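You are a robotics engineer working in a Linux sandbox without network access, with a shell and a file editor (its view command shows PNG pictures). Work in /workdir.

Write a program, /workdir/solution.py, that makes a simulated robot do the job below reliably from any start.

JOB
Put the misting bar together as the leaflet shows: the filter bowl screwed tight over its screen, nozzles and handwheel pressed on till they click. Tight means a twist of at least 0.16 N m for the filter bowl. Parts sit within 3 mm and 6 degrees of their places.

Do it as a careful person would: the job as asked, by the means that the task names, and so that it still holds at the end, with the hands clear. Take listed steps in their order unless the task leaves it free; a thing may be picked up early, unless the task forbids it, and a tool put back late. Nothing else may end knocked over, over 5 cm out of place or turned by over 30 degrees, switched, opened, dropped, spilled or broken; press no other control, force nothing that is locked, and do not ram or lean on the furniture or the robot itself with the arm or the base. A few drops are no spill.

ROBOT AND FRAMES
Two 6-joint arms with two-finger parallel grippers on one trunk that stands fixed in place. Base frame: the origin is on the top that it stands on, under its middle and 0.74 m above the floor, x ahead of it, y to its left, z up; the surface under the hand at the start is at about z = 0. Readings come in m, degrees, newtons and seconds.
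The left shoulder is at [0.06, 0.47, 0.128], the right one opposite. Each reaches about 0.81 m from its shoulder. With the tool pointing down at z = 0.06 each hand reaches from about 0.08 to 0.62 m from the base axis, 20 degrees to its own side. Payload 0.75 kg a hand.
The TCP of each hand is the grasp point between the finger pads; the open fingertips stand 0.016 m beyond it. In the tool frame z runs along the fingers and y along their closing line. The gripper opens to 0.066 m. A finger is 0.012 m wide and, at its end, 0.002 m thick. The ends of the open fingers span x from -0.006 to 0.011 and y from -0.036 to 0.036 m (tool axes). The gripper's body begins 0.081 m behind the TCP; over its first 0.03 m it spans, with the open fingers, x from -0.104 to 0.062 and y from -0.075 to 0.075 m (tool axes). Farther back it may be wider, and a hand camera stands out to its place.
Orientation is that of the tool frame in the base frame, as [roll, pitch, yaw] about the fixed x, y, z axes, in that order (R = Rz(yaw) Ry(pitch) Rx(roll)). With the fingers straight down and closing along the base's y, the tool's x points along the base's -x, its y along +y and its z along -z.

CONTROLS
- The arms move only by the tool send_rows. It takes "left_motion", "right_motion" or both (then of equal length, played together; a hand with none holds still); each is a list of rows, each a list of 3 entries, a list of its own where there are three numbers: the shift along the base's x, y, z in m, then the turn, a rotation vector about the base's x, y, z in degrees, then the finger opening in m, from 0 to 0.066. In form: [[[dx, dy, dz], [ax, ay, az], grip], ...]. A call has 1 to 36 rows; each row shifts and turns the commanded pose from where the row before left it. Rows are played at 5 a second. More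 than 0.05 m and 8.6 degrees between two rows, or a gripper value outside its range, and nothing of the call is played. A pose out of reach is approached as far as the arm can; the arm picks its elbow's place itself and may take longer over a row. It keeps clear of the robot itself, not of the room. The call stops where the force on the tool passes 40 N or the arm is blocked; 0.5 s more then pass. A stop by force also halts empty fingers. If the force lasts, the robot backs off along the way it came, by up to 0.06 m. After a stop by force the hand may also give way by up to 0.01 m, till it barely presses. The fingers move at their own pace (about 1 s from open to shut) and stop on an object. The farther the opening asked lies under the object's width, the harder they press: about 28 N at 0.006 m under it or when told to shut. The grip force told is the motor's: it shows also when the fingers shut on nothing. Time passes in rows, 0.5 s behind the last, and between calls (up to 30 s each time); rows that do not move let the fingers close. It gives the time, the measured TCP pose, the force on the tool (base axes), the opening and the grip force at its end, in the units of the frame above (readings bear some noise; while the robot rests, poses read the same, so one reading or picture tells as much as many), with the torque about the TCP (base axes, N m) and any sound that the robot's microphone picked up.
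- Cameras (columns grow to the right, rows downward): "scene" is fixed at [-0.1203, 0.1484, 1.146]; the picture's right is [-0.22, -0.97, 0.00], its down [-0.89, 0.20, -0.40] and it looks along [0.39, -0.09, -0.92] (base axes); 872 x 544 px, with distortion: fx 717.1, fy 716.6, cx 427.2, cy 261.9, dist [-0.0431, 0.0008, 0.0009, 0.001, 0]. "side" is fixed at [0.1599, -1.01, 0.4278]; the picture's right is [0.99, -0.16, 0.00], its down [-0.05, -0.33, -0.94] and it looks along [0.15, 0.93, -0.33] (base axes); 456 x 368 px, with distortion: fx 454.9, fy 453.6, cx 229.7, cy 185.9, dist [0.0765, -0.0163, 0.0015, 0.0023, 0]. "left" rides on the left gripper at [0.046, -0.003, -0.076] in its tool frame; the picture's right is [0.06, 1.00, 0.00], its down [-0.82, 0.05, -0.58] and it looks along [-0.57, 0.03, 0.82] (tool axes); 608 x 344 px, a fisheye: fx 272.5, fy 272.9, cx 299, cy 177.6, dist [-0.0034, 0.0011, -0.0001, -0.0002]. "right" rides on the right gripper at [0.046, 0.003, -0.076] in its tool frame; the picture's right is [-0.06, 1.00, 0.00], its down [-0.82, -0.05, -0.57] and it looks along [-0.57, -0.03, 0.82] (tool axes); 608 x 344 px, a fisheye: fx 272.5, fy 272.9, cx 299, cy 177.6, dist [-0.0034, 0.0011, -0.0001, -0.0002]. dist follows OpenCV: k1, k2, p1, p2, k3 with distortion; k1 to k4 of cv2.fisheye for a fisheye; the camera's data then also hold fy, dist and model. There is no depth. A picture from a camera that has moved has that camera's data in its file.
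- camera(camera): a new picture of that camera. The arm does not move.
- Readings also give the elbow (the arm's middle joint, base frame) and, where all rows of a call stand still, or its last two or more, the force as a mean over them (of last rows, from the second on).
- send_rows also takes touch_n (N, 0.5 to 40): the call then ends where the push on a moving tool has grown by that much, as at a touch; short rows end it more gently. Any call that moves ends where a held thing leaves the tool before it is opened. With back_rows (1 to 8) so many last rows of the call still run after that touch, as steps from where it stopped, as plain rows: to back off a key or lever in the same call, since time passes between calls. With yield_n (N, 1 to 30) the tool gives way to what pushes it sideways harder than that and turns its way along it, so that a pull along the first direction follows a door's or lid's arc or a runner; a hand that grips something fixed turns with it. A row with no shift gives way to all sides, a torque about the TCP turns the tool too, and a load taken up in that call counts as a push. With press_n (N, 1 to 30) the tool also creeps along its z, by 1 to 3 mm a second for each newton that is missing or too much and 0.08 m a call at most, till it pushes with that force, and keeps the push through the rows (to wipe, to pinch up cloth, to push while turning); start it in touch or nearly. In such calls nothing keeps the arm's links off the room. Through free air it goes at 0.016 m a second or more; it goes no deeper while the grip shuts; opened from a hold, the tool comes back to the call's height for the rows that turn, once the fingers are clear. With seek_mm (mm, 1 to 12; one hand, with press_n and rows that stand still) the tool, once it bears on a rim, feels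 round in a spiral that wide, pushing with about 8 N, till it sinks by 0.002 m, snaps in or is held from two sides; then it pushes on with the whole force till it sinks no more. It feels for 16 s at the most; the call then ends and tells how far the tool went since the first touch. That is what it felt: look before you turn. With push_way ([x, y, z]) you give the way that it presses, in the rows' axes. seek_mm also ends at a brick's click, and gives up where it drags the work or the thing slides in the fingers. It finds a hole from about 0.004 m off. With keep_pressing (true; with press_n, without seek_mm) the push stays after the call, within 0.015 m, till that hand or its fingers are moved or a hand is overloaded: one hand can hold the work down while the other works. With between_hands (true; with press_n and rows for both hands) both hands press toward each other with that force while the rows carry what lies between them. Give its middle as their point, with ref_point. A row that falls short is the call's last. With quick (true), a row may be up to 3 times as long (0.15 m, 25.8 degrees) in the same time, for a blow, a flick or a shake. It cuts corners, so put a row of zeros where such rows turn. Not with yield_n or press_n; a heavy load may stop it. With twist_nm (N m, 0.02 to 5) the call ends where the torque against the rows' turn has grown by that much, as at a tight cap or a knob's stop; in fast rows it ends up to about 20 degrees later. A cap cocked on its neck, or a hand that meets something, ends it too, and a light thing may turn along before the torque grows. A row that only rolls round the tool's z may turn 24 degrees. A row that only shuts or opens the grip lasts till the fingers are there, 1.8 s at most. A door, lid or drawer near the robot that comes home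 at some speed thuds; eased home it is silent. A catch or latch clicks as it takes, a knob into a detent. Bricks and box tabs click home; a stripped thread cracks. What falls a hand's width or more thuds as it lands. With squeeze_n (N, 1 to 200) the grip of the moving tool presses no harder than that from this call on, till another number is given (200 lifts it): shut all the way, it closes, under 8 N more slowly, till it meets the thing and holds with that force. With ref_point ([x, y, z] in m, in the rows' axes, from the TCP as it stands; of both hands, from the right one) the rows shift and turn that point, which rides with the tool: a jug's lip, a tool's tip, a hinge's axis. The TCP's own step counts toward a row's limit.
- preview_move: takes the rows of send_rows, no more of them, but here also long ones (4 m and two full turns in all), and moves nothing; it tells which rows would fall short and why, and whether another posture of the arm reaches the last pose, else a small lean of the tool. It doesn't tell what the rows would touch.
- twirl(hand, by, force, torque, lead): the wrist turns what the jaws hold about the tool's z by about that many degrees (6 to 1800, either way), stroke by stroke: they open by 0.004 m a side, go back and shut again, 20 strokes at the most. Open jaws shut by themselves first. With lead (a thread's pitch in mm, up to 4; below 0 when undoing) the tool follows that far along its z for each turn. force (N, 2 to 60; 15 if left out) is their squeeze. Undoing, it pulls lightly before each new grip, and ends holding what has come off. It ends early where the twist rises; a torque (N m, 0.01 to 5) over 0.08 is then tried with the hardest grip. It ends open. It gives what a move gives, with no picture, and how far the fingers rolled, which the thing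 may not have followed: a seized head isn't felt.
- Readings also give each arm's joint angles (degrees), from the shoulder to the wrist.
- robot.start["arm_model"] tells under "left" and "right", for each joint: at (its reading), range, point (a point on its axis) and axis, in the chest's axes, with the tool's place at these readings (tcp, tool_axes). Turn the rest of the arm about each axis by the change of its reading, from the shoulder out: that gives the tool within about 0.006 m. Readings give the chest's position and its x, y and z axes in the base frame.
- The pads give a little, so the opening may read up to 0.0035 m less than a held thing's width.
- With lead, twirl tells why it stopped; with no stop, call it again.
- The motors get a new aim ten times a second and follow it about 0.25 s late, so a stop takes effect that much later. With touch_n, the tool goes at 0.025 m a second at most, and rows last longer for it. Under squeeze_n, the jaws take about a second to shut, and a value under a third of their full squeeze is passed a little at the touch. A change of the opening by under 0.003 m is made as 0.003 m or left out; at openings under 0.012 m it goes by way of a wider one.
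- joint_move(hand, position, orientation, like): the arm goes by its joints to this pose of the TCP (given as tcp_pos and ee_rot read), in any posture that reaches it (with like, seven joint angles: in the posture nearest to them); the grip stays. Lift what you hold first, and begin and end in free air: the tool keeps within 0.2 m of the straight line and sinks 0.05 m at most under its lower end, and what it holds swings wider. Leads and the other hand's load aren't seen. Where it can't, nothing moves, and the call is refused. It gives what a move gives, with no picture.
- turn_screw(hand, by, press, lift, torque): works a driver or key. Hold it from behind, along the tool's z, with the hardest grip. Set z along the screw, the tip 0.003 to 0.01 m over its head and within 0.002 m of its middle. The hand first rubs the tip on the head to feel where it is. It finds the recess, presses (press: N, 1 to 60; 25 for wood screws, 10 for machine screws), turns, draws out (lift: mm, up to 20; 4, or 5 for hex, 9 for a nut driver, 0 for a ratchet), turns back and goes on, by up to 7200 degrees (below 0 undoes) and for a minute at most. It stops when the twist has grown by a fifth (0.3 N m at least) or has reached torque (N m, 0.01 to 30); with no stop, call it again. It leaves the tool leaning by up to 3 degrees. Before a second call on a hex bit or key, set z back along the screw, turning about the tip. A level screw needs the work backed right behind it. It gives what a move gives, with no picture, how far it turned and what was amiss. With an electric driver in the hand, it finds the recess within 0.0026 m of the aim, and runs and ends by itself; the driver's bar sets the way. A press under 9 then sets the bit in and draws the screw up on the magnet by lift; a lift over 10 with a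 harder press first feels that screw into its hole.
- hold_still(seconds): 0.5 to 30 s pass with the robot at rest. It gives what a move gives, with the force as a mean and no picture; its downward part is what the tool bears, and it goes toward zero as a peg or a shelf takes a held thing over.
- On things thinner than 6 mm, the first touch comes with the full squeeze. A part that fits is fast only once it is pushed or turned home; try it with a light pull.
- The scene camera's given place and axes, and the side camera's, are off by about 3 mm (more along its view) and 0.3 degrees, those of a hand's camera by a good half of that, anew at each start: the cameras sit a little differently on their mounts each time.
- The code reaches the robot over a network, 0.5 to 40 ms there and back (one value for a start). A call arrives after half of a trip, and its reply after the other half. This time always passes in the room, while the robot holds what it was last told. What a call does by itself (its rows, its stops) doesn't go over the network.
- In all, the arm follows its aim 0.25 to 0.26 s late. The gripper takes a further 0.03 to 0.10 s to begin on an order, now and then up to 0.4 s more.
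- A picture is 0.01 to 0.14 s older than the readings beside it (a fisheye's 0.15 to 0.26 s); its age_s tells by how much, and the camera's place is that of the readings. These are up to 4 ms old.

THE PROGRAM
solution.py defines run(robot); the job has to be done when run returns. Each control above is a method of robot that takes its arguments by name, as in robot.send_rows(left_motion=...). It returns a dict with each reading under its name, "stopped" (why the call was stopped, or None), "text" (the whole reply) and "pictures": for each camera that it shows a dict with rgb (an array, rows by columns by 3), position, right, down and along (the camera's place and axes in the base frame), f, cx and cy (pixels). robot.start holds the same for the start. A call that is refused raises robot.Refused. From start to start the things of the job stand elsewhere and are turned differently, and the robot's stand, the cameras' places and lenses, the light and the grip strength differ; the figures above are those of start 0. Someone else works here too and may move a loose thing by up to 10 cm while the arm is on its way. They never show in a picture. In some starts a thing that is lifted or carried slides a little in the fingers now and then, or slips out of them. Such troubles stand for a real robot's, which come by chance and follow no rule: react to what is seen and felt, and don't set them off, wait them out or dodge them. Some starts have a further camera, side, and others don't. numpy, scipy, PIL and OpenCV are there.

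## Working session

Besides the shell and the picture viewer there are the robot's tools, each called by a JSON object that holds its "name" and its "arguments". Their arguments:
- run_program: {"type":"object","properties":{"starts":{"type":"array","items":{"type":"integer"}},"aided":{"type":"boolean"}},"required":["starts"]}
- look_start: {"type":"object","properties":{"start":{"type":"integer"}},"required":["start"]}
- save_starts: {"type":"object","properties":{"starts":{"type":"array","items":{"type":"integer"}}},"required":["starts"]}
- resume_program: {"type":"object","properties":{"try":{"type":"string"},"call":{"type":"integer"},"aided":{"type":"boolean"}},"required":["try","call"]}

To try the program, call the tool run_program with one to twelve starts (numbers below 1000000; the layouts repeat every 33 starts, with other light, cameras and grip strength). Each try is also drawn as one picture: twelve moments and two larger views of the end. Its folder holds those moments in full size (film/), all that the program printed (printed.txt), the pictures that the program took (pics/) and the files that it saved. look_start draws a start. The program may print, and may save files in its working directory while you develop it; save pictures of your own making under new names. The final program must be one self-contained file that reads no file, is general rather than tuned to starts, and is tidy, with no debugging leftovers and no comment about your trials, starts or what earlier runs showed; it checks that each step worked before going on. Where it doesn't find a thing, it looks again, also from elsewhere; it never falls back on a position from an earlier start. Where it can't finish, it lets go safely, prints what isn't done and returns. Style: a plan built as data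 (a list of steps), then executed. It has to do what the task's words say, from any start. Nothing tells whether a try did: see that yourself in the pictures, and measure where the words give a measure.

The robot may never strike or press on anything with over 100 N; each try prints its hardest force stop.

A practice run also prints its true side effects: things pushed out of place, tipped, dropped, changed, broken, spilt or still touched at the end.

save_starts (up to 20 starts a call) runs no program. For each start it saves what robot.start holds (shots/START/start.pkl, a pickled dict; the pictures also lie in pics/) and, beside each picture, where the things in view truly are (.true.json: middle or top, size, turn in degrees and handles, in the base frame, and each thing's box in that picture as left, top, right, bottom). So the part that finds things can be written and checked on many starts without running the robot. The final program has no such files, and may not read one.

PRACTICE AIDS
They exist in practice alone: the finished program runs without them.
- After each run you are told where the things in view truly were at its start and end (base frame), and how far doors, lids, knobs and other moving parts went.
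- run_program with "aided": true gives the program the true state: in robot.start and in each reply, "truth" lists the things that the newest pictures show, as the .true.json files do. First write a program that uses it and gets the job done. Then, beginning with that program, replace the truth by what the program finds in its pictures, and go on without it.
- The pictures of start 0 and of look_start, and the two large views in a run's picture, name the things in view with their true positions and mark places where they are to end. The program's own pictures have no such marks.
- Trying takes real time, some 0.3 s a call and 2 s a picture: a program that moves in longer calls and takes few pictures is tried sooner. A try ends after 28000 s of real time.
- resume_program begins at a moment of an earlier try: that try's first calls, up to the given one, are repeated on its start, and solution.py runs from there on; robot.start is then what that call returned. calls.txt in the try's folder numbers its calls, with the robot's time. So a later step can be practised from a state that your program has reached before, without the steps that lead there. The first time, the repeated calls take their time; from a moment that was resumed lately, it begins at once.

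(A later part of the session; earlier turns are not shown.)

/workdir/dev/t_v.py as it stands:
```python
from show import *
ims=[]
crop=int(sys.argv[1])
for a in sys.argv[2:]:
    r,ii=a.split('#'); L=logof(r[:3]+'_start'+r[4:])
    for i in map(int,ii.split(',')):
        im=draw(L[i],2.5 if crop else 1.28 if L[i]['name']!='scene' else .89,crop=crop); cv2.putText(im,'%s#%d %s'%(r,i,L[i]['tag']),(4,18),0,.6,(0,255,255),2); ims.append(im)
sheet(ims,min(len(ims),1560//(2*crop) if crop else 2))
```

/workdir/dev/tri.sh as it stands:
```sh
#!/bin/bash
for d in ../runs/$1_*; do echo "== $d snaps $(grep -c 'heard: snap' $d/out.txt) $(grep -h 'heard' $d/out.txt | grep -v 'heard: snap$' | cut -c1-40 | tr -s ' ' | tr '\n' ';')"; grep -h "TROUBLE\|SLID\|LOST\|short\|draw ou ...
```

{"name": "run_program", "arguments": {"starts": [195,174,190,198,201,202,217,230]}}

```text
start 195: the program ran to its end; ended at 1670 s after 816 calls; force stops 1, the hardest at 40 N; side effects: none; picture: runs/037_start195/film.png
truly, at the start (base frame, m): misting pipe middle [0.298, -0.046, 0.04], turned -94.0 degrees; black riser middle [0.435, -0.287, 0.053], turned -90.0 degrees; black riser middle [0.435, -0.339, 0.053], turned -90.0 degrees; black riser middle [0.435, -0.391, 0.053], turned -90.0 degrees; black riser middle [0.435, -0.443, 0.053], turned -90.0 degrees; filter screen middle [0.411, 0.224, 0.037], turned -83.0 degrees; orange mist nozzle middle [0.148, -0.27, 0.01], turned 175.0 degrees; orange mist nozzle middle [0.623, -0.471, 0.01], turned -53.0 degrees; orange mist nozzle middle [0.402, -0.05, 0.01], turned -116.0 degrees; orange mist nozzle middle [0.479, -0.293, 0.018], turned -77.0 degrees; filter bowl middle [0.399, 0.319, 0.04], turned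 -173.0 degrees; red handwheel middle [0.366, 0.183, 0.022], turned -171.0 degrees; parts board middle [0.363, 0.284, 0.004], turned -83.0 degrees; seed cloth middle [0.326, -0.551, 0.024], its own corners [[0.227, -0.531, 0.014], [0.301, -0.559, 0.001], [0.419, -0.568, 0.001], [0.319, -0.51, 0.038]], 14% lying open; parts board middle [0.39, -0.365, 0.012], turned -90.0 degrees
truly, at the end (base frame, m): misting pipe middle [0.299, -0.046, 0.04], turned -94.0 degrees; black riser middle [0.288, -0.189, 0.092], turned -44.0 degrees; black riser middle [0.291, -0.141, 0.092], turned -94.0 degrees; black riser middle [0.295, -0.095, 0.092], turned -95.0 degrees; black riser middle [0.299, -0.045, 0.092], turned 56.0 degrees; filter screen middle [0.303, 0.017, 0.087], turned -111.0 degrees; orange mist nozzle middle [0.148, -0.27, 0.01], turned 175.0 degrees; orange mist nozzle middle [0.298, -0.045, 0.142], turned -164.0 degrees; orange mist nozzle middle [0.155, -0.064, 0.01], turned 146.0 degrees; orange mist nozzle middle [0.126, -0.099, 0.015], turned -149.0 degrees; filter bowl middle [0.303, 0.017, 0.088], turned 123.0 degrees; red handwheel middle [0.308, 0.079, 0.08], turned -106.0 degrees; parts board middle [0.363, 0.284, 0.004], turned -83.0 degrees; parts board middle [0.392, -0.363, 0.012], turned -91.0 degrees; leaflet middle [0.58, -0.045, 0.133], turned -90.0 degrees
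The filter bowl bears a twist of 0.31 N m.
An attempt to press nozzle 2 on failed: nozzle 2 is not home on its seat.
An attempt to press nozzle 2 on failed: nozzle 2 is not home on its seat.
An attempt to press nozzle 2 on failed: stopped in row 7 (right hand): the held thing left the tool; the commanded pose is now the measured one.
An attempt to press nozzle 2 on failed: nozzle 2 is not home on its seat.
An attempt to press nozzle 2 on failed: nozzle 2 does not go onto its seat.
An attempt to press nozzle 2 on failed: stopped in row 7 (right hand): the force on the tool passed its limit at 40 N (the readings are from after the stop); the commanded pose is now the measured one.
An attempt to press nozzle 2 on failed: stopped in row 17 (right hand): the held thing left the tool; the commanded pose is now the measured one.
An attempt to press nozzle 2 on failed: there is no place to set the nozzle down.
An attempt to press nozzle 2 on failed: the right arm did not get where it was sent.
An attempt to press nozzle 2 on failed: nozzle 2 does not go onto its seat.
An attempt to let go failed: a pose is out of reach.
An attempt to let go failed: a pose is out of reach.
An attempt to let go failed: a pose is out of reach.
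Stopped: nozzle 2 does not go onto its seat. Not done: press nozzle 2 on; press nozzle 3 on; press nozzle 4 on; check the finished bar; draw the hands back.

start 174: the program ran to its end; ended at 971 s after 482 calls; force stops 0; side effects: none; picture: runs/037_start174/film.png
truly, at the start (base frame, m): misting pipe middle [0.255, 0.021, 0.04], turned -90.0 degrees; black riser middle [0.385, -0.237, 0.053], turned -90.0 degrees; black riser middle [0.385, -0.289, 0.053], turned -90.0 degrees; black riser middle [0.385, -0.341, 0.053], turned -90.0 degrees; black riser middle [0.385, -0.393, 0.053], turned -90.0 degrees; filter screen middle [0.38, 0.265, 0.037], turned -90.0 degrees; orange mist nozzle middle [0.5, -0.43, 0.01], turned 112.0 degrees; orange mist nozzle middle [0.245, -0.213, 0.018], turned -54.0 degrees; orange mist nozzle middle [0.425, -0.378, 0.018], turned -19.0 degrees; orange mist nozzle middle [0.144, -0.238, 0.01], turned -59.0 degrees; filter bowl middle [0.38, 0.36, 0.04], turned 180.0 degrees; red handwheel middle [0.308, 0.43, 0.022], turned -108.0 degrees; parts board middle [0.34, 0.33, 0.004], turned -90.0 degrees; seed cloth middle [0.276, -0.501, 0.024], its own corners [[0.177, -0.481, 0.014], [0.251, -0.509, 0.001], [0.369, -0.518, 0.001], [0.269, -0.46, 0.038]], 14% lying open; parts board middle [0.34, -0.315, 0.012], turned -90.0 degrees
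truly, at the end (base frame, m): misting pipe middle [0.255, 0.021, 0.04], turned -90.0 degrees; black riser middle [0.255, -0.075, 0.092], turned -91.0 degrees; black riser middle [0.254, -0.123, 0.092], turned -31.0 degrees; black riser middle [0.255, -0.027, 0.092], turned -90.0 degrees; black riser middle [0.255, 0.022, 0.092], turned -110.0 degrees; filter screen middle [0.256, 0.083, 0.086], turned -120.0 degrees; orange mist nozzle middle [0.255, -0.027, 0.142], turned -19.0 degrees; orange mist nozzle middle [0.254, -0.123, 0.142], turned -7.0 degrees; orange mist nozzle middle [0.256, 0.022, 0.142], turned -9.0 degrees; orange mist nozzle middle [0.255, -0.075, 0.142], turned -13.0 degrees; filter bowl middle [0.255, 0.083, 0.088], turned 125.0 degrees; red handwheel middle [0.255, 0.145, 0.08], turned -159.0 degrees; seed cloth middle [0.276, -0.501, 0.024], its own corners [[0.177, -0.481, 0.014], [0.251, -0.509, 0.001], [0.369, -0.518, 0.001], [0.269, -0.46, 0.038]], 14% lying open; parts board middle [0.34, 0.33, 0.004], turned -90.0 degrees; parts board middle [0.338, -0.316, 0.012], turned -90.0 degrees
The filter bowl bears a twist of 0.30 N m.
The misting bar is put together. Heard: snap, snap, snap, snap, snap.

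start 190: the program ran to its end; ended at 890 s after 461 calls; force stops 0; side effects: none; picture: runs/037_start190/film.png
truly, at the start (base frame, m): misting pipe middle [0.255, -0.001, 0.04], turned -89.0 degrees; black riser middle [0.407, -0.246, 0.053], turned -90.0 degrees; black riser middle [0.406, -0.298, 0.053], turned -90.0 degrees; black riser middle [0.406, -0.35, 0.053], turned -90.0 degrees; black riser middle [0.405, -0.402, 0.053], turned -90.0 degrees; filter screen middle [0.356, 0.274, 0.037], turned -81.0 degrees; orange mist nozzle middle [0.487, -0.397, 0.01], turned 47.0 degrees; orange mist nozzle middle [0.176, -0.286, 0.01], turned -105.0 degrees; orange mist nozzle middle [0.263, -0.414, 0.018], turned 158.0 degrees; orange mist nozzle middle [0.379, -0.092, 0.01], turned 124.0 degrees; filter bowl middle [0.341, 0.368, 0.04], turned -171.0 degrees; red handwheel middle [0.159, 0.341, 0.014], turned 2.0 degrees; parts board middle [0.361, -0.323, 0.012], turned -90.0 degrees; seed cloth middle [0.276, -0.501, 0.024], its own corners [[0.177, -0.481, 0.014], [0.251, -0.509, 0.001], [0.369, -0.518, 0.001], [0.269, -0.46, 0.038]], 14% lying open; parts board middle [0.307, 0.332, 0.004], turned -81.0 degrees
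truly, at the end (base frame, m): misting pipe middle [0.255, -0.001, 0.04], turned -89.0 degrees; black riser middle [0.257, -0.145, 0.092], turned -59.0 degrees; black riser middle [0.256, -0.049, 0.092], turned -90.0 degrees; black riser middle [0.257, -0.096, 0.092], turned -19.0 degrees; black riser middle [0.255, -0.001, 0.092], turned -109.0 degrees; filter screen middle [0.254, 0.061, 0.086], turned -121.0 degrees; orange mist nozzle middle [0.255, -0.001, 0.142], turned -75.0 degrees; orange mist nozzle middle [0.256, -0.049, 0.142], turned -159.0 degrees; orange mist nozzle middle [0.257, -0.145, 0.142], turned -23.0 degrees; orange mist nozzle middle [0.257, -0.095, 0.142], turned 179.0 degrees; filter bowl middle [0.254, 0.061, 0.088], turned 132.0 degrees; red handwheel middle [0.253, 0.123, 0.08], turned 33.0 degrees; seed cloth middle [0.276, -0.501, 0.024], its own corners [[0.177, -0.481, 0.014], [0.251, -0.509, 0.001], [0.369, -0.518, 0.001], [0.269, -0.46, 0.038]], 14% lying open; parts board middle [0.36, -0.324, 0.012], turned -91.0 degrees; parts board middle [0.307, 0.332, 0.004], turned -81.0 degrees
The filter bowl bears a twist of 0.30 N m.
The misting bar is put together. Heard: snap, snap, snap, snap, snap.

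start 198: the program ran to its end; ended at 899 s after 460 calls; force stops 0; side effects: none; picture: runs/037_start198/film.png
truly, at the start (base frame, m): misting pipe middle [0.309, 0.015, 0.04], turned -86.0 degrees; black riser middle [0.435, -0.237, 0.053], turned -90.0 degrees; black riser middle [0.435, -0.289, 0.053], turned -90.0 degrees; black riser middle [0.435, -0.341, 0.053], turned -90.0 degrees; black riser middle [0.435, -0.393, 0.053], turned -90.0 degrees; filter screen middle [0.43, 0.265, 0.037], turned -90.0 degrees; orange mist nozzle middle [0.168, -0.244, 0.01], turned 127.0 degrees; orange mist nozzle middle [0.501, -0.48, 0.01], turned 104.0 degrees; orange mist nozzle middle [0.407, -0.138, 0.01], turned 46.0 degrees; orange mist nozzle middle [0.243, -0.244, 0.01], turned 162.0 degrees; filter bowl middle [0.43, 0.36, 0.04], turned -180.0 degrees; red handwheel middle [0.331, 0.402, 0.022], turned 57.0 degrees; parts board middle [0.39, 0.33, 0.004], turned -90.0 degrees; parts board middle [0.39, -0.315, 0.012], turned -90.0 degrees; seed cloth middle [0.327, -0.5, 0.024], its own corners [[0.228, -0.481, 0.014], [0.302, -0.509, 0.001], [0.419, -0.518, 0.001], [0.319, -0.46, 0.038]], 14% lying open; parts board middle [0.598, 0.385, -0.156], turned -90.0 degrees
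truly, at the end (base frame, m): misting pipe middle [0.309, 0.015, 0.04], turned -86.0 degrees; black riser middle [0.312, -0.032, 0.092], turned -87.0 degrees; black riser middle [0.319, -0.128, 0.092], turned -26.0 degrees; black riser middle [0.316, -0.08, 0.092], turned -86.0 degrees; black riser middle [0.309, 0.016, 0.092], turned -106.0 degrees; filter screen middle [0.304, 0.078, 0.085], turned -116.0 degrees; orange mist nozzle middle [0.316, -0.08, 0.142], turned 179.0 degrees; orange mist nozzle middle [0.309, 0.017, 0.142], turned -98.0 degrees; orange mist nozzle middle [0.312, -0.032, 0.142], turned -166.0 degrees; orange mist nozzle middle [0.319, -0.128, 0.142], turned -35.0 degrees; filter bowl middle [0.304, 0.078, 0.088], turned 132.0 degrees; red handwheel middle [0.3, 0.14, 0.08], turned 11.0 degrees; seed cloth middle [0.327, -0.5, 0.024], its own corners [[0.228, -0.481, 0.014], [0.302, -0.509, 0.001], [0.419, -0.518, 0.001], [0.319, -0.46, 0.038]], 14% lying open; parts board middle [0.39, 0.33, 0.004], turned -90.0 degrees; parts board middle [0.388, -0.315, 0.012], turned -90.0 degrees
The filter bowl bears a twist of 0.32 N m.
The misting bar is put together. Heard: snap, snap, snap, snap, snap.

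start 201: the program ran to its end; ended at 946 s after 486 calls; force stops 0; side effects: none; picture: runs/037_start201/film.png
truly, at the start (base frame, m): misting pipe middle [0.247, 0.008, 0.04], turned -105.0 degrees; black riser middle [0.385, -0.237, 0.053], turned -90.0 degrees; black riser middle [0.385, -0.289, 0.053], turned -90.0 degrees; black riser middle [0.385, -0.341, 0.053], turned -90.0 degrees; black riser middle [0.385, -0.393, 0.053], turned -90.0 degrees; filter screen middle [0.362, 0.269, 0.037], turned -94.0 degrees; orange mist nozzle middle [0.565, -0.265, 0.01], turned 158.0 degrees; orange mist nozzle middle [0.477, -0.451, 0.01], turned -166.0 degrees; orange mist nozzle middle [0.308, -0.432, 0.012], turned -152.0 degrees; orange mist nozzle middle [0.163, -0.303, 0.01], turned 98.0 degrees; filter bowl middle [0.368, 0.364, 0.04], turned 176.0 degrees; red handwheel middle [0.19, 0.234, 0.014], turned 91.0 degrees; parts board middle [0.326, 0.336, 0.004], turned -94.0 degrees; seed cloth middle [0.276, -0.501, 0.024], its own corners [[0.177, -0.481, 0.014], [0.251, -0.509, 0.001], [0.369, -0.518, 0.001], [0.269, -0.46, 0.038]], 14% lying open; parts board middle [0.34, -0.315, 0.012], turned -90.0 degrees
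truly, at the end (base frame, m): misting pipe middle [0.247, 0.008, 0.04], turned -105.0 degrees; black riser middle [0.209, -0.131, 0.092], turned -54.0 degrees; black riser middle [0.222, -0.085, 0.092], turned -106.0 degrees; black riser middle [0.234, -0.038, 0.092], turned -107.0 degrees; black riser middle [0.247, 0.009, 0.092], turned -115.0 degrees; filter screen middle [0.263, 0.068, 0.086], turned -138.0 degrees; orange mist nozzle middle [0.246, 0.009, 0.142], turned 39.0 degrees; orange mist nozzle middle [0.234, -0.038, 0.142], turned -35.0 degrees; orange mist nozzle middle [0.222, -0.085, 0.142], turned -82.0 degrees; orange mist nozzle middle [0.209, -0.131, 0.142], turned -25.0 degrees; filter bowl middle [0.263, 0.068, 0.088], turned 136.0 degrees; red handwheel middle [0.28, 0.128, 0.08], turned 96.0 degrees; seed cloth middle [0.279, -0.501, 0.021], its own corners [[0.179, -0.479, 0.014], [0.251, -0.509, 0.001], [0.375, -0.527, 0.001], [0.271, -0.461, 0.017]], 15% lying open; parts board middle [0.326, 0.336, 0.004], turned -94.0 degrees; parts board middle [0.339, -0.316, 0.012], turned -90.0 degrees
The filter bowl bears a twist of 0.29 N m.
The misting bar is put together. Heard: snap, snap, snap, snap, snap.

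start 202: the program ran to its end; ended at 940 s after 470 calls; force stops 0; side effects: none; picture: runs/037_start202/film.png
truly, at the start (base frame, m): misting pipe middle [0.24, 0.009, 0.04], turned -82.0 degrees; black riser middle [0.41, -0.242, 0.053], turned -91.0 degrees; black riser middle [0.408, -0.294, 0.053], turned -91.0 degrees; black riser middle [0.407, -0.346, 0.053], turned -91.0 degrees; black riser middle [0.406, -0.398, 0.053], turned -91.0 degrees; filter screen middle [0.343, 0.266, 0.037], turned -97.0 degrees; orange mist nozzle middle [0.13, -0.345, 0.01], turned -112.0 degrees; orange mist nozzle middle [0.462, -0.318, 0.018], turned -1.0 degrees; orange mist nozzle middle [0.342, -0.075, 0.01], turned 131.0 degrees; orange mist nozzle middle [0.37, -0.174, 0.01], turned 34.0 degrees; filter bowl middle [0.354, 0.361, 0.04], turned 173.0 degrees; red handwheel middle [0.389, 0.43, 0.022], turned 159.0 degrees; parts board middle [0.311, 0.336, 0.004], turned -97.0 degrees; seed cloth middle [0.276, -0.501, 0.024], its own corners [[0.177, -0.481, 0.014], [0.251, -0.509, 0.001], [0.369, -0.518, 0.001], [0.269, -0.46, 0.038]], 14% lying open; parts board middle [0.363, -0.319, 0.012], turned -91.0 degrees; parts board middle [0.548, 0.385, -0.156], turned -90.0 degrees
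truly, at the end (base frame, m): misting pipe middle [0.24, 0.009, 0.04], turned -82.0 degrees; black riser middle [0.247, -0.037, 0.092], turned -73.0 degrees; black riser middle [0.26, -0.133, 0.092], turned -3.0 degrees; black riser middle [0.254, -0.085, 0.092], turned -84.0 degrees; black riser middle [0.24, 0.01, 0.092], turned -106.0 degrees; filter screen middle [0.231, 0.071, 0.087], turned -119.0 degrees; orange mist nozzle middle [0.24, 0.01, 0.142], turned -166.0 degrees; orange mist nozzle middle [0.247, -0.037, 0.142], turned -114.0 degrees; orange mist nozzle middle [0.254, -0.085, 0.142], turned -179.0 degrees; orange mist nozzle middle [0.26, -0.133, 0.142], turned -37.0 degrees; filter bowl middle [0.231, 0.071, 0.088], turned 124.0 degrees; red handwheel middle [0.222, 0.133, 0.08], turned 46.0 degrees; seed cloth middle [0.276, -0.501, 0.024], its own corners [[0.177, -0.481, 0.014], [0.251, -0.509, 0.001], [0.369, -0.518, 0.001], [0.269, -0.46, 0.038]], 14% lying open; parts board middle [0.362, -0.319, 0.012], turned -92.0 degrees; parts board middle [0.311, 0.336, 0.004], turned -97.0 degrees
The filter bowl bears a twist of 0.28 N m.
The misting bar is put together. Heard: snap, snap, snap, snap, snap.

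start 217: the program ran to its end; ended at 997 s after 493 calls; force stops 1, the hardest at 40 N; side effects: none; picture: runs/037_start217/film.png
truly, at the start (base frame, m): misting pipe middle [0.291, 0.016, 0.04], turned -101.0 degrees; black riser middle [0.435, -0.237, 0.053], turned -90.0 degrees; black riser middle [0.435, -0.289, 0.053], turned -90.0 degrees; black riser middle [0.435, -0.341, 0.053], turned -90.0 degrees; black riser middle [0.435, -0.393, 0.053], turned -90.0 degrees; filter screen middle [0.418, 0.27, 0.037], turned -90.0 degrees; orange mist nozzle middle [0.555, -0.353, 0.01], turned -78.0 degrees; orange mist nozzle middle [0.495, -0.235, 0.012], turned 43.0 degrees; orange mist nozzle middle [0.433, -0.075, 0.01], turned 89.0 degrees; orange mist nozzle middle [0.519, -0.344, 0.01], turned -131.0 degrees; filter bowl middle [0.418, 0.365, 0.04], turned -180.0 degrees; red handwheel middle [0.371, 0.495, 0.014], turned -102.0 degrees; parts board middle [0.39, -0.315, 0.012], turned -90.0 degrees; seed cloth middle [0.326, -0.501, 0.024], its own corners [[0.227, -0.481, 0.014], [0.301, -0.509, 0.001], [0.419, -0.518, 0.001], [0.319, -0.46, 0.038]], 14% lying open; leaflet middle [0.603, 0.004, 0.133], turned -91.0 degrees; parts board middle [0.378, 0.335, 0.004], turned -90.0 degrees
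truly, at the end (base frame, m): misting pipe middle [0.291, 0.016, 0.04], turned -101.0 degrees; black riser middle [0.272, -0.078, 0.092], turned -102.0 degrees; black riser middle [0.263, -0.124, 0.092], turned -44.0 degrees; black riser middle [0.282, -0.03, 0.092], turned -100.0 degrees; black riser middle [0.291, 0.016, 0.092], turned -111.0 degrees; filter screen middle [0.303, 0.077, 0.086], turned -131.0 degrees; orange mist nozzle middle [0.282, -0.03, 0.142], turned -31.0 degrees; orange mist nozzle middle [0.264, -0.123, 0.143], turned -111.0 degrees; orange mist nozzle middle [0.292, 0.016, 0.142], turned 50.0 degrees; orange mist nozzle middle [0.272, -0.078, 0.142], turned 89.0 degrees; filter bowl middle [0.303, 0.077, 0.088], turned 140.0 degrees; red handwheel middle [0.315, 0.138, 0.08], turned 24.0 degrees; seed cloth middle [0.326, -0.501, 0.024], its own corners [[0.227, -0.481, 0.014], [0.301, -0.509, 0.001], [0.419, -0.518, 0.001], [0.319, -0.46, 0.038]], 14% lying open; parts board middle [0.378, 0.335, 0.004], turned -90.0 degrees; parts board middle [0.389, -0.315, 0.012], turned -90.0 degrees
The filter bowl bears a twist of 0.30 N m.
An attempt to press nozzle 4 on failed: the nozzle is not where it was.
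The misting bar is put together. Heard: snap, snap, snap, snap, snap.

start 230: the program ran to its end; ended at 976 s after 505 calls; force stops 0; side effects: none; picture: runs/037_start230/film.png
truly, at the start (base frame, m): misting pipe middle [0.253, -0.007, 0.04], turned -90.0 degrees; black riser middle [0.385, -0.237, 0.053], turned -90.0 degrees; black riser middle [0.385, -0.289, 0.053], turned -90.0 degrees; black riser middle [0.385, -0.341, 0.053], turned -90.0 degrees; black riser middle [0.385, -0.393, 0.053], turned -90.0 degrees; filter screen middle [0.365, 0.273, 0.037], turned -88.0 degrees; orange mist nozzle middle [0.285, -0.298, 0.018], turned 19.0 degrees; orange mist nozzle middle [0.247, -0.443, 0.015], turned -120.0 degrees; orange mist nozzle middle [0.525, -0.258, 0.01], turned -31.0 degrees; orange mist nozzle middle [0.134, -0.337, 0.01], turned -109.0 degrees; filter bowl middle [0.362, 0.368, 0.04], turned -178.0 degrees; red handwheel middle [0.344, 0.175, 0.014], turned -114.0 degrees; parts board middle [0.323, 0.336, 0.004], turned -88.0 degrees; parts board middle [0.34, -0.315, 0.012], turned -90.0 degrees; seed cloth middle [0.276, -0.501, 0.024], its own corners [[0.177, -0.481, 0.014], [0.251, -0.509, 0.001], [0.369, -0.518, 0.001], [0.269, -0.46, 0.038]], 14% lying open
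truly, at the end (base frame, m): misting pipe middle [0.253, -0.007, 0.04], turned -90.0 degrees; black riser middle [0.254, -0.151, 0.092], turned -38.0 degrees; black riser middle [0.253, -0.054, 0.092], turned -90.0 degrees; black riser middle [0.254, -0.103, 0.092], turned -7.0 degrees; black riser middle [0.253, -0.007, 0.092], turned -110.0 degrees; filter screen middle [0.253, 0.055, 0.085], turned -128.0 degrees; orange mist nozzle middle [0.254, -0.151, 0.142], turned 107.0 degrees; orange mist nozzle middle [0.254, -0.103, 0.142], turned -120.0 degrees; orange mist nozzle middle [0.253, -0.007, 0.142], turned 45.0 degrees; orange mist nozzle middle [0.253, -0.054, 0.142], turned -9.0 degrees; filter bowl middle [0.253, 0.055, 0.088], turned 145.0 degrees; red handwheel middle [0.252, 0.117, 0.08], turned -135.0 degrees; seed cloth middle [0.275, -0.5, 0.022], its own corners [[0.177, -0.48, 0.014], [0.251, -0.509, 0.001], [0.369, -0.521, 0.001], [0.263, -0.461, 0.014]], 14% lying open; parts board middle [0.323, 0.336, 0.004], turned -88.0 degrees; parts board middle [0.336, -0.315, 0.012], turned -90.0 degrees
The filter bowl bears a twist of 0.30 N m.
An attempt to press nozzle 1 on failed: stopped in row 5 (right hand): the held thing left the tool; the commanded pose is now the measured one.
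An attempt to press nozzle 4 on failed: stopped in row 15 (right hand): the held thing left the tool; the commanded pose is now the measured one.
The misting bar is put together. Heard: snap, snap, snap, snap, thud, snap.
```

```bash
cd /workdir/dev; ./tri.sh 037 | grep -v "^==.*5 $" | head -8; sed -n '/STEP press nozzle 2 on 0/,$p' ../runs/037_start195/out.txt | grep -v "^ *[0-9]*       \(riser\|nozzle\)\|pipe \|seat nozzle 2 0\.[01]\|standing\|stock\|far right\|at grasp\|shut miss\|lift [69]" | cut -c1-125 | tr -s ' '
```

```text
== ../runs/037_start195 snaps 2  909 heard: thud;1070 heard: thud;1187 heard: thud;1465 heard: thud;
 751     held 189 0.05 0.53 [ 3.29 -4.35  3.34] SLID LOST outline 0.41 #81
 752     lift 3 miss [ 1.71 -0.98 -1.73] F [ 0.24 -0.69 -2.38] open 18.7 27.4
 824 TROUBLE nozzle 2 is not home on its seat 
 898     held 346 0.13 0.27 [ 3.83  3.52 -6.06] LOST LOST outline 0.22 #129
 900     lift 3 miss [ -8.86   1.84 -12.24] F [-4.23 -1.24  5.86] open 18.4 26.7
 978 TROUBLE nozzle 2 is not home on its seat 
1058     held 370 0.16 0.56 [20.37  1.44  0.22] SLID  0.53 #178
 701 STEP press nozzle 2 on 0 (real 1006 s)
 713 grasp nozzle [ 479.4 -290.4 18.6] tilt 91 head -77 sc 0.89 right 1.99 slant -45 38.0
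 721 pre nozzle [ 479.5 -291.7 15.9] tilt 74 head -76 sc 0.89 0.69 [ 0.08 -1.29 -2.7 ] #76
 728 ref True 0.51 [0.11 1.2 0.46 0.03 0.02 0.23] #77
 730 seating right 0.97
 740 held 189 0.76 0.82 [-2.03 -0.9 1.33] 0.37 #78
 742 lined up miss [ 0.63 0.35 -0.04] F [0.28 0.33 0.71] open 19.0 26.8
 744 push 0 h 13.12 side [-1.31 2.1 ] [ 1.8 0.8 10.8] open 19.0
 745 push 7.0 h 11.9 side [-0.23 2.32] [ 1.1 0.9 10.6] open 19.0
 746 push 14.0 h 10.44 side [0.75 2.53] [ 0.3 -0.2 12.8] open 19.0
 748 push 21.0 h 4.9 side [1.72 0.63] [ 3. 0.2 11.1] open 19.4
 749 push 21.0 h -2.0 side [ 2.35 -0.93] [ 2.3 -0.5 16. ] open 18.7
 751 held 189 0.05 0.53 [ 3.29 -4.35 3.34] SLID LOST outline 0.41 #81
 752 lift 3 miss [ 1.71 -0.98 -1.73] F [ 0.24 -0.69 -2.38] open 18.7 27.4
 756 lift 12 miss [ 0.56 -0.32 -1.81] F [-0.1 -0.17 -1.56] open 18.7 27.0
 756 seat riser 2 0.11 [-4.04 -1.03 0.02 -0.33 0.93 -1.71] #82
 756 seat riser 2 0.13 [-4.45 -2.21 0. -0.43 0.94 11.27] #83
 765 seat nozzle 2 0.37 [ -1.41 0.42 -0. 0.95 0.84 -12.5 ] #85
 777 seat nozzle 2 0.27 [-0.88 -0.36 -0. -0.59 1.8 3.75] #92
 777 seat nozzle 2 0.26 [-0.91 -0.11 -0. -0.39 1.87 4.13] #93
 797 push 0 h 6.81 side [0.48 0.2 ] [-0.3 -0.2 1. ] open 0.3
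 798 push 0 h 2.44 side [0.29 0.2 ] [0.4 0.6 1.9] open 0.3
 800 push 0 h -0.37 side [0.7 0.74] [0. 0.9 1.3] open 0.3
 801 push 0 h -4.41 side [0.58 0.23] [1.1 0.4 0.4] open 0.3
 802 push 0 h -7.5 side [0.29 0.68] [-0.9 0. 2.2] open 0.3
 816 seat nozzle 2 0.24 [-0.42 -0.07 0. -0.69 1.81 3.08] #106
 816 seat nozzle 2 0.24 [-0.37 0.15 -0. -0.43 1.94 3.56] #107
 824 TROUBLE nozzle 2 is not home on its seat 
 824 STEP press nozzle 2 on 1 (real 1180 s)
 843 seat nozzle 2 0.26 [-1.44 0.03 0. -0.81 1.91 2.7 ] #117
 843 seat nozzle 2 0.24 [-1.1 0.21 -0. -0.52 2.02 3.27] #118
 850 seat riser 2 0.72 [ 0.63 -0.26 -0. 0.2 -0.02 -5.83] #123
 857 grasp nozzle [399. -48.1 9.9] tilt 89 head -116 sc 0.90 right 2.05 slant -90 38.0
 861 pre nozzle [399.3 -47.9 10.1] tilt 89 head -116 sc 0.90 0.84 [0.23 0.28 0.22] #125
 869 ref True 0.81 [-0. -0.25 0.03 0. -0.04 -0.47] #126
 871 seating right 2.14
 884 held 346 0.66 0.67 [ 0.45 -0.1 0.2 ] 0.53 #127
 896 lined up miss [0.16 0.14 2.71] F [-0.45 -1.59 20.23] open 19.0 27.1
 897 push 0 h -5.46 side [-7.87 0.6 ] [-3.5 -1.5 6.5] open 18.7
 898 held 346 0.13 0.27 [ 3.83 3.52 -6.06] LOST LOST outline 0.22 #129
 900 lift 3 miss [ -8.86 1.84 -12.24] F [-4.23 -1.24 5.86] open 18.4 26.7
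 903 lift 12 miss [ -8.89 1.16 -22.23] F [-4.94 1.58 -2.08] open 18.4 27.5
 903 seat riser 2 0.44 [-0.12 -0.19 -0. 0.7 0.26 -1.91] #130
 903 seat riser 2 0.45 [-0.01 -0.07 0. 0.66 0.17 -1.65] #131
 909 heard: thud
 911 seat nozzle 2 0.2 [-0.17 0.5 -0. 0.69 0.17 4.07] #133
 911 seat nozzle 2 0.2 [-0.15 0.62 0. 0.58 0.16 6.77] #134
 952 push 0 h 7.07 side [-0.08 -0.93] [0.1 0. 1.5] open 0.0
 953 push 0 h 3.21 side [ 0.35 -0.44] [-0.5 0.7 0.8] open 0.0
 954 push 0 h -0.35 side [ 0.01 -0.62] [-0.1 0.7 1.2] open 0.0
 955 push 0 h -3.82 side [ 0.14 -0.56] [0.8 0.4 0.8] open 0.0
 956 push 0 h -6.67 side [ 0.05 -0.63] [-0.5 0.4 0.7] open 0.0
 978 TROUBLE nozzle 2 is not home on its seat 
 978 STEP press nozzle 2 on 2 (real 1412 s)
1005 seat riser 2 0.66 [ 0.05 -0.05 0. 0.23 0.08 -8.6 ] #172
1010 grasp nozzle [242.7 -81.3 12.8] tilt 78 head -7 sc 0.77 right 2.79 slant -90 38.0
1021 pre nozzle [242.1 -81.1 13.7] tilt 75 head -8 sc 0.77 0.83 [-0.65 0.2 0.88] #174
1029 ref True 0.85 [-0. -0.17 -0.1 -0.13 -0.08 0.03] #175
1031 seating right 2.18
1042 held 370 0.6 0.6 [ 0.65 -0.09 0.46] 0.51 #176
1054 lined up miss [0.17 1.16 4.05] F [-1.7 -2.74 19.4 ] open 18.7 26.7
1055 push 0 h 18.06 side [0.8 1.67] [-2.2 -4. 23.6] open 19.0
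1058 held 370 0.16 0.56 [20.37 1.44 0.22] SLID 0.53 #178
1060 held 370 0.63 0.65 [21.04 1.92 -0.39] 0.66 #180
1070 heard: thud
1070 TROUBLE stopped in row 7 (right hand): the held thing left the tool; the commanded pose is now the measured one 
1070 STEP press nozzle 2 on 3 (real 1593 s)
1106 seat nozzle 2 0.28 [-0.63 0.49 0. -0.35 0.25 10.92] #192
1106 seat nozzle 2 0.28 [-0.49 0.58 0. -0.32 0.09 11.11] #193
1106 seat riser 2 0.75 [-0.2 -0.06 -0. 0.05 0.1 1.61] #195
1121 grasp nozzle [210.8 2.2 10.5] tilt 93 head -17 sc 0.83 right 2.29 slant -90 38.0
1142 pre nozzle [210.2 1.7 10.5] tilt 91 head -17 sc 0.83 0.74 [-0.59 -0.58 0.04] #197
1148 ref True 0.81 [-0. 0.44 0.2 -0.37 -0.09 -0.18] #198
1150 seating right 2.26
1163 held 365 0.67 0.68 [ 0.69 -0.05 0.3 ] 0.55 #199
1171 lined up miss [-0.57 0.05 1.93] F [-0.83 -0.97 10.68] open 19.0 26.9
1172 push 0 h 14.03 side [0.11 0.8 ] [-1. -1.7 15.5] open 19.0
1173 push 5.0 h 12.74 side [-0.27 1.41] [-1.3 -1.7 15. ] open 19.0
1175 push 10.0 h 11.38 side [-0.53 2.18] [-2.3 -2.9 17. ] open 19.0
1176 push 15.0 h -5.01 side [-7.01 1.91] [-7.3 -2.7 10.3] open 19.0
1178 held 365 0.19 0.25 [ 2.29 3.08 -5.37] LOST LOST outline 0.27 #201
1179 lift 3 miss [-7.67 1.96 -5.72] F [-7.83 -2.25 2.71] open 18.7 27.1
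1183 lift 12 miss [ -7.66 1.91 -13.6 ] F [-6.95 -2.73 -2.39] open 18.7 27.1
1183 seat riser 2 0.47 [-0.1 -1.25 0. 0.03 0.29 1.1 ] #202
1183 seat riser 2 0.48 [-0.89 -1.33 -0. -0.04 0.24 1.68] #203
1187 heard: thud
1189 seat nozzle 2 0.31 [ 0.54 -1.59 0. -0.13 -0.02 4.46] #205
1189 seat nozzle 2 0.31 [ 0.45 -1.5 -0. -0.16 -0.04 4.69] #206
1202 seat nozzle 2 0.29 [-1.66 1.68 0.01 1.72 2.51 9.15] #209
1214 seat nozzle 2 0.32 [-0.17 -0.05 0. 0.18 0.73 9.89] #215
1214 seat nozzle 2 0.35 [-0.99 -1.85 0. -0.03 -0.15 12.9 ] #216
1227 push 0 h 8.11 side [1.11 0.33] [-0.2 0.4 1.3] open 0.0
1228 push 0 h 5.46 side [0.92 0.32] [0.6 0.1 1.7] open 0.0
1229 push 0 h 2.66 side [0.94 0.37] [0.3 0.8 0.6] open 0.0
1230 push 0 h -0.9 side [0.92 0.34] [ 0.4 -0.4 1.4] open 0.0
1231 push 0 h -4.35 side [0.78 0.57] [0.2 0.1 1.8] open 0.0
1233 push 0 h -6.05 side [0.84 0.91] [-0.2 0.5 3.1] open 0.0
1238 seat nozzle 2 0.2 [-0.43 0.9 -0. 0.85 0.37 -0.23] #219
1238 seat nozzle 2 0.24 [-1.65 1. 0. 0.97 1.18 11.88] #220
1242 seat nozzle 2 0.22 [-0.56 0.36 -0. 1.63 2.89 11.57] #223
1254 seat nozzle 2 0.3 [-0.25 -0.83 0. -0.03 0.53 9.42] #229
1254 seat nozzle 2 0.29 [-0.18 -1.02 -0. -0.04 0.33 10.01] #230
1254 TROUBLE nozzle 2 is not home on its seat 
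1254 STEP press nozzle 2 on 4 (real 1848 s)
1268 seat nozzle 2 0.22 [-1.21 0.6 0. 1.79 2.71 9.06] #235
1279 seat nozzle 2 0.3 [ 0. -0.68 0. -0.11 0.52 9.52] #241
1279 seat nozzle 2 0.29 [ 0.13 -0.63 0. -0.09 0.29 9.78] #242
1279 seat riser 2 0.68 [-0.17 0.38 0. -0.06 0.04 -4.92] #244
1284 grasp nozzle [191.9 -58.1 10.5] tilt 90 head -58 sc 0.93 right 1.96 slant -90 38.0
1289 pre nozzle [191.9 -57.9 11.1] tilt 90 head -58 sc 0.93 0.83 [-0.03 0.11 0.64] #246
1297 ref True 0.85 [ 0. -0.07 0.33 -0.28 -0.12 0.4 ] #247
1299 seating right 2.17
1311 held 350 0.68 0.7 [ 1. -0.12 0.53] 0.54 #248
1322 lined up miss [-1.05 0.47 2.12] F [-1.09 -0.17 16.28] open 19.0 26.9
1324 push 0 h 14.0 side [-0.89 0.84] [-2.2 -0.5 18. ] open 19.0
1325 push 5.0 h 13.09 side [-1.04 0.81] [-1.8 0.2 18.4] open 19.0
1327 push 10.0 h 12.73 side [-1.1 1.38] [-4.7 0. 24.4] open 19.0
1330 held 350 0.13 0.32 [27.83 8.32 1.54] LOST LOST outline 0.28 #250
1342 lined up miss [-1.14 0.71 -1.25] F [-5.28 -0.38 9.7 ] open 19.0 27.3
1343 push 0 h 12.42 side [-1.01 0.92] [-5.3 -0.7 15. ] open 19.0
1345 push 5.0 h 12.24 side [-1.01 0.92] [-4.8 -2.6 18.3] open 19.0
1347 held 350 0.07 0.31 [15.49 7.7 3.24] LOST LOST outline 0.26 #252
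1350 lined up miss [ 0.03 0.65 -0.59] F [-6.04 -1.08 10.36] open 19.0 27.2
1351 push 0 h 12.48 side [-0.56 1.45] [-5.7 -1.3 14.9] open 19.0
1352 push 7.0 h 12.1 side [-0.57 2.01] [-6.6 -0.4 19.4] open 19.0
1355 set down nozzle [140. -80. 9.9] tilt 90 head -100 sc 1.00
1368 held 350 0.02 0.23 [-13.87 -4.37 12.28] LOST LOST outline 0.36 #254
1378 TROUBLE nozzle 2 does not go onto its seat 
1378 STEP press nozzle 2 on 5 (real 2118 s)
1407 seat nozzle 2 0.26 [-0.38 0.49 -0. -0.15 0.43 7.88] #265
1407 seat nozzle 2 0.25 [-0.19 0.47 -0. -0.13 0.25 8.07] #266
1407 seat riser 2 0.67 [-0.37 0.22 0. -0.22 0.07 -1.3 ] #268
1411 grasp nozzle [ 132.9 -100.2 10.3] tilt 91 head -99 sc 0.92 right 2.29 slant -75 38.0
1417 pre nozzle [ 132.9 -100.3 10.7] tilt 91 head -99 sc 0.92 0.87 [-0.01 -0.06 0.34] #270
1423 ref True 0.76 [ 0.02 0.72 0.26 0.05 -0.11 -0.25] #271
1425 seating right 2.34
1437 held 352 0.73 0.77 [1.28 0.16 0.12] 0.55 #272
1450 TROUBLE stopped in row 7 (right hand): the force on the tool passed its limit at 40 N (the readings are from after the s
1450 STEP press nozzle 2 on 6 (real 2226 s)
1457 seating right 2.08
1465 heard: thud
1465 TROUBLE stopped in row 17 (right hand): the held thing left the tool; the commanded pose is now the measured one 
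1465 STEP press nozzle 2 on 7 (real 2252 s)
1494 seat nozzle 2 0.27 [-0.22 0.14 -0. -0.56 0.27 7.37] #287
1494 seat nozzle 2 0.31 [-0.19 -2. -0. -0.9 -0.06 13.11] #288
1494 seat riser 2 0.73 [ 0.22 0.07 0. -0.07 -0.05 -6.99] #290
1503 grasp nozzle [ 652.8 -452.4 9.5] tilt 90 head 10 sc 0.87 right 2.52 slant -90 38.0
1515 pre nozzle [ 652.8 -452.5 10. ] tilt 90 head 10 sc 0.87 0.83 [-0. -0.1 0.42] #292
1522 ref True 0.84 [-0.03 -0.61 0.14 -0.19 -0.14 -0.38] #293
1524 seating right 3.23
1547 held 378 0.68 0.68 [0.24 0.01 0.01] 0.55 #294
1559 lined up miss [-0.22 0.49 1.46] F [-1.09 0.3 16.33] open 18.4 26.4
1561 push 0 h 15.51 side [-0. 0.57] [-1.5 -0.8 20.2] open 18.4
1563 held LOST LOST outline 0.52 #296
1567 held 223 0.81 0.85 [-2.2 -0.41 -0.74] 0.57 #298
1579 lined up miss [ 0.8 -0.52 1.68] F [-0.85 -1.9 23.77] open 18.7 27.2
1580 push 0 h 15.28 side [1.47 1.07] [-0.9 -2.7 26.6] open 18.7
1583 held 223 0.27 0.67 [21.4 2.07 0.42] SLID 0.64 #301
1587 held 223 0.15 0.5 [10.65 -3.8 2.35] SLID LOST outline 0.44 #304
1589 held 223 0.31 0.52 [27.75 3.03 -0.62] SLID 0.78 #306
1592 held LOST LOST outline 0.61 #308
1596 lined up miss [-0.78 0.01 0.3 ] F [-3.48 -2.01 28.46] open 19.0 26.6
1597 push 0 h 13.25 side [0.09 1.73] [-3.5 -1.8 33. ] open 19.0
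1598 push 3.0 h 12.94 side [0.16 1.79] [-3.4 -4.1 31.9] open 19.0
1601 TROUBLE there is no place to set the nozzle down 
1601 STEP press nozzle 2 on 8 (real 2500 s)
1602 TROUBLE the right arm did not get where it was sent 
1602 STEP press nozzle 2 on 9 (real 2505 s)
1614 seating right 1.44
1629 held 119 0.1 0.45 [9.95 5.82 1.45] SLID LOST outline 0.39 #312
1631 held 119 0.28 0.44 [ -5.56 -21.35 4.46] SLID 0.52 #315
1634 held 119 0.36 0.44 [ 2.25 -14.9 -2.38] 0.49 #317
1636 lined up miss [-0.67 -0.33 0.05] F [0.48 0.51 1.11] open 19.0 26.4
1637 push 0 h 7.17 side [-0.65 0.42] [0.8 0.4 0.4] open 19.0
1638 push 0 h 2.92 side [-0.82 -0.72] [0.7 1.3 0.6] open 19.0
1639 push 0 h -1.2 side [-0.7 -0.47] [0.4 0.5 0.5] open 19.0
1641 push 0 h -5.95 side [-0.84 -0.45] [0.8 0.2 0.5] open 19.0
1644 set down nozzle [140. -80. 15.] tilt 0 head 0 sc 1.00
1655 held 119 0.41 0.45 [ -7.11 -18.5 1.5 ] 0.57 #319
1667 TROUBLE nozzle 2 does not go onto its seat 
1667 STEP let go 0 (real 2649 s)
1668 right hand out of reach, approached as far as the arm can: row 3 (row 3: joint 5 at its end (1 is at the shoulder); 
1668 TROUBLE a pose is out of reach 
1668 STEP let go 1 (real 2650 s)
1669 right hand out of reach, approached as far as the arm can: row 1 (row 1: joint 5 at its end (1 is at the shoulder); 
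1669 TROUBLE a pose is out of reach 
1669 STEP let go 2 (real 2650 s)
1670 right hand out of reach, approached as far as the arm can: row 1 (row 1: joint 5 at its end (1 is at the shoulder); 
1670 TROUBLE a pose is out of reach 
1670 END real 2651 s
```

```bash
cd /workdir/dev && python3 t_v.py 0 037_195#81,123,127,129,172,176 2>&1 | tail -3
```

```text
(no output)
```

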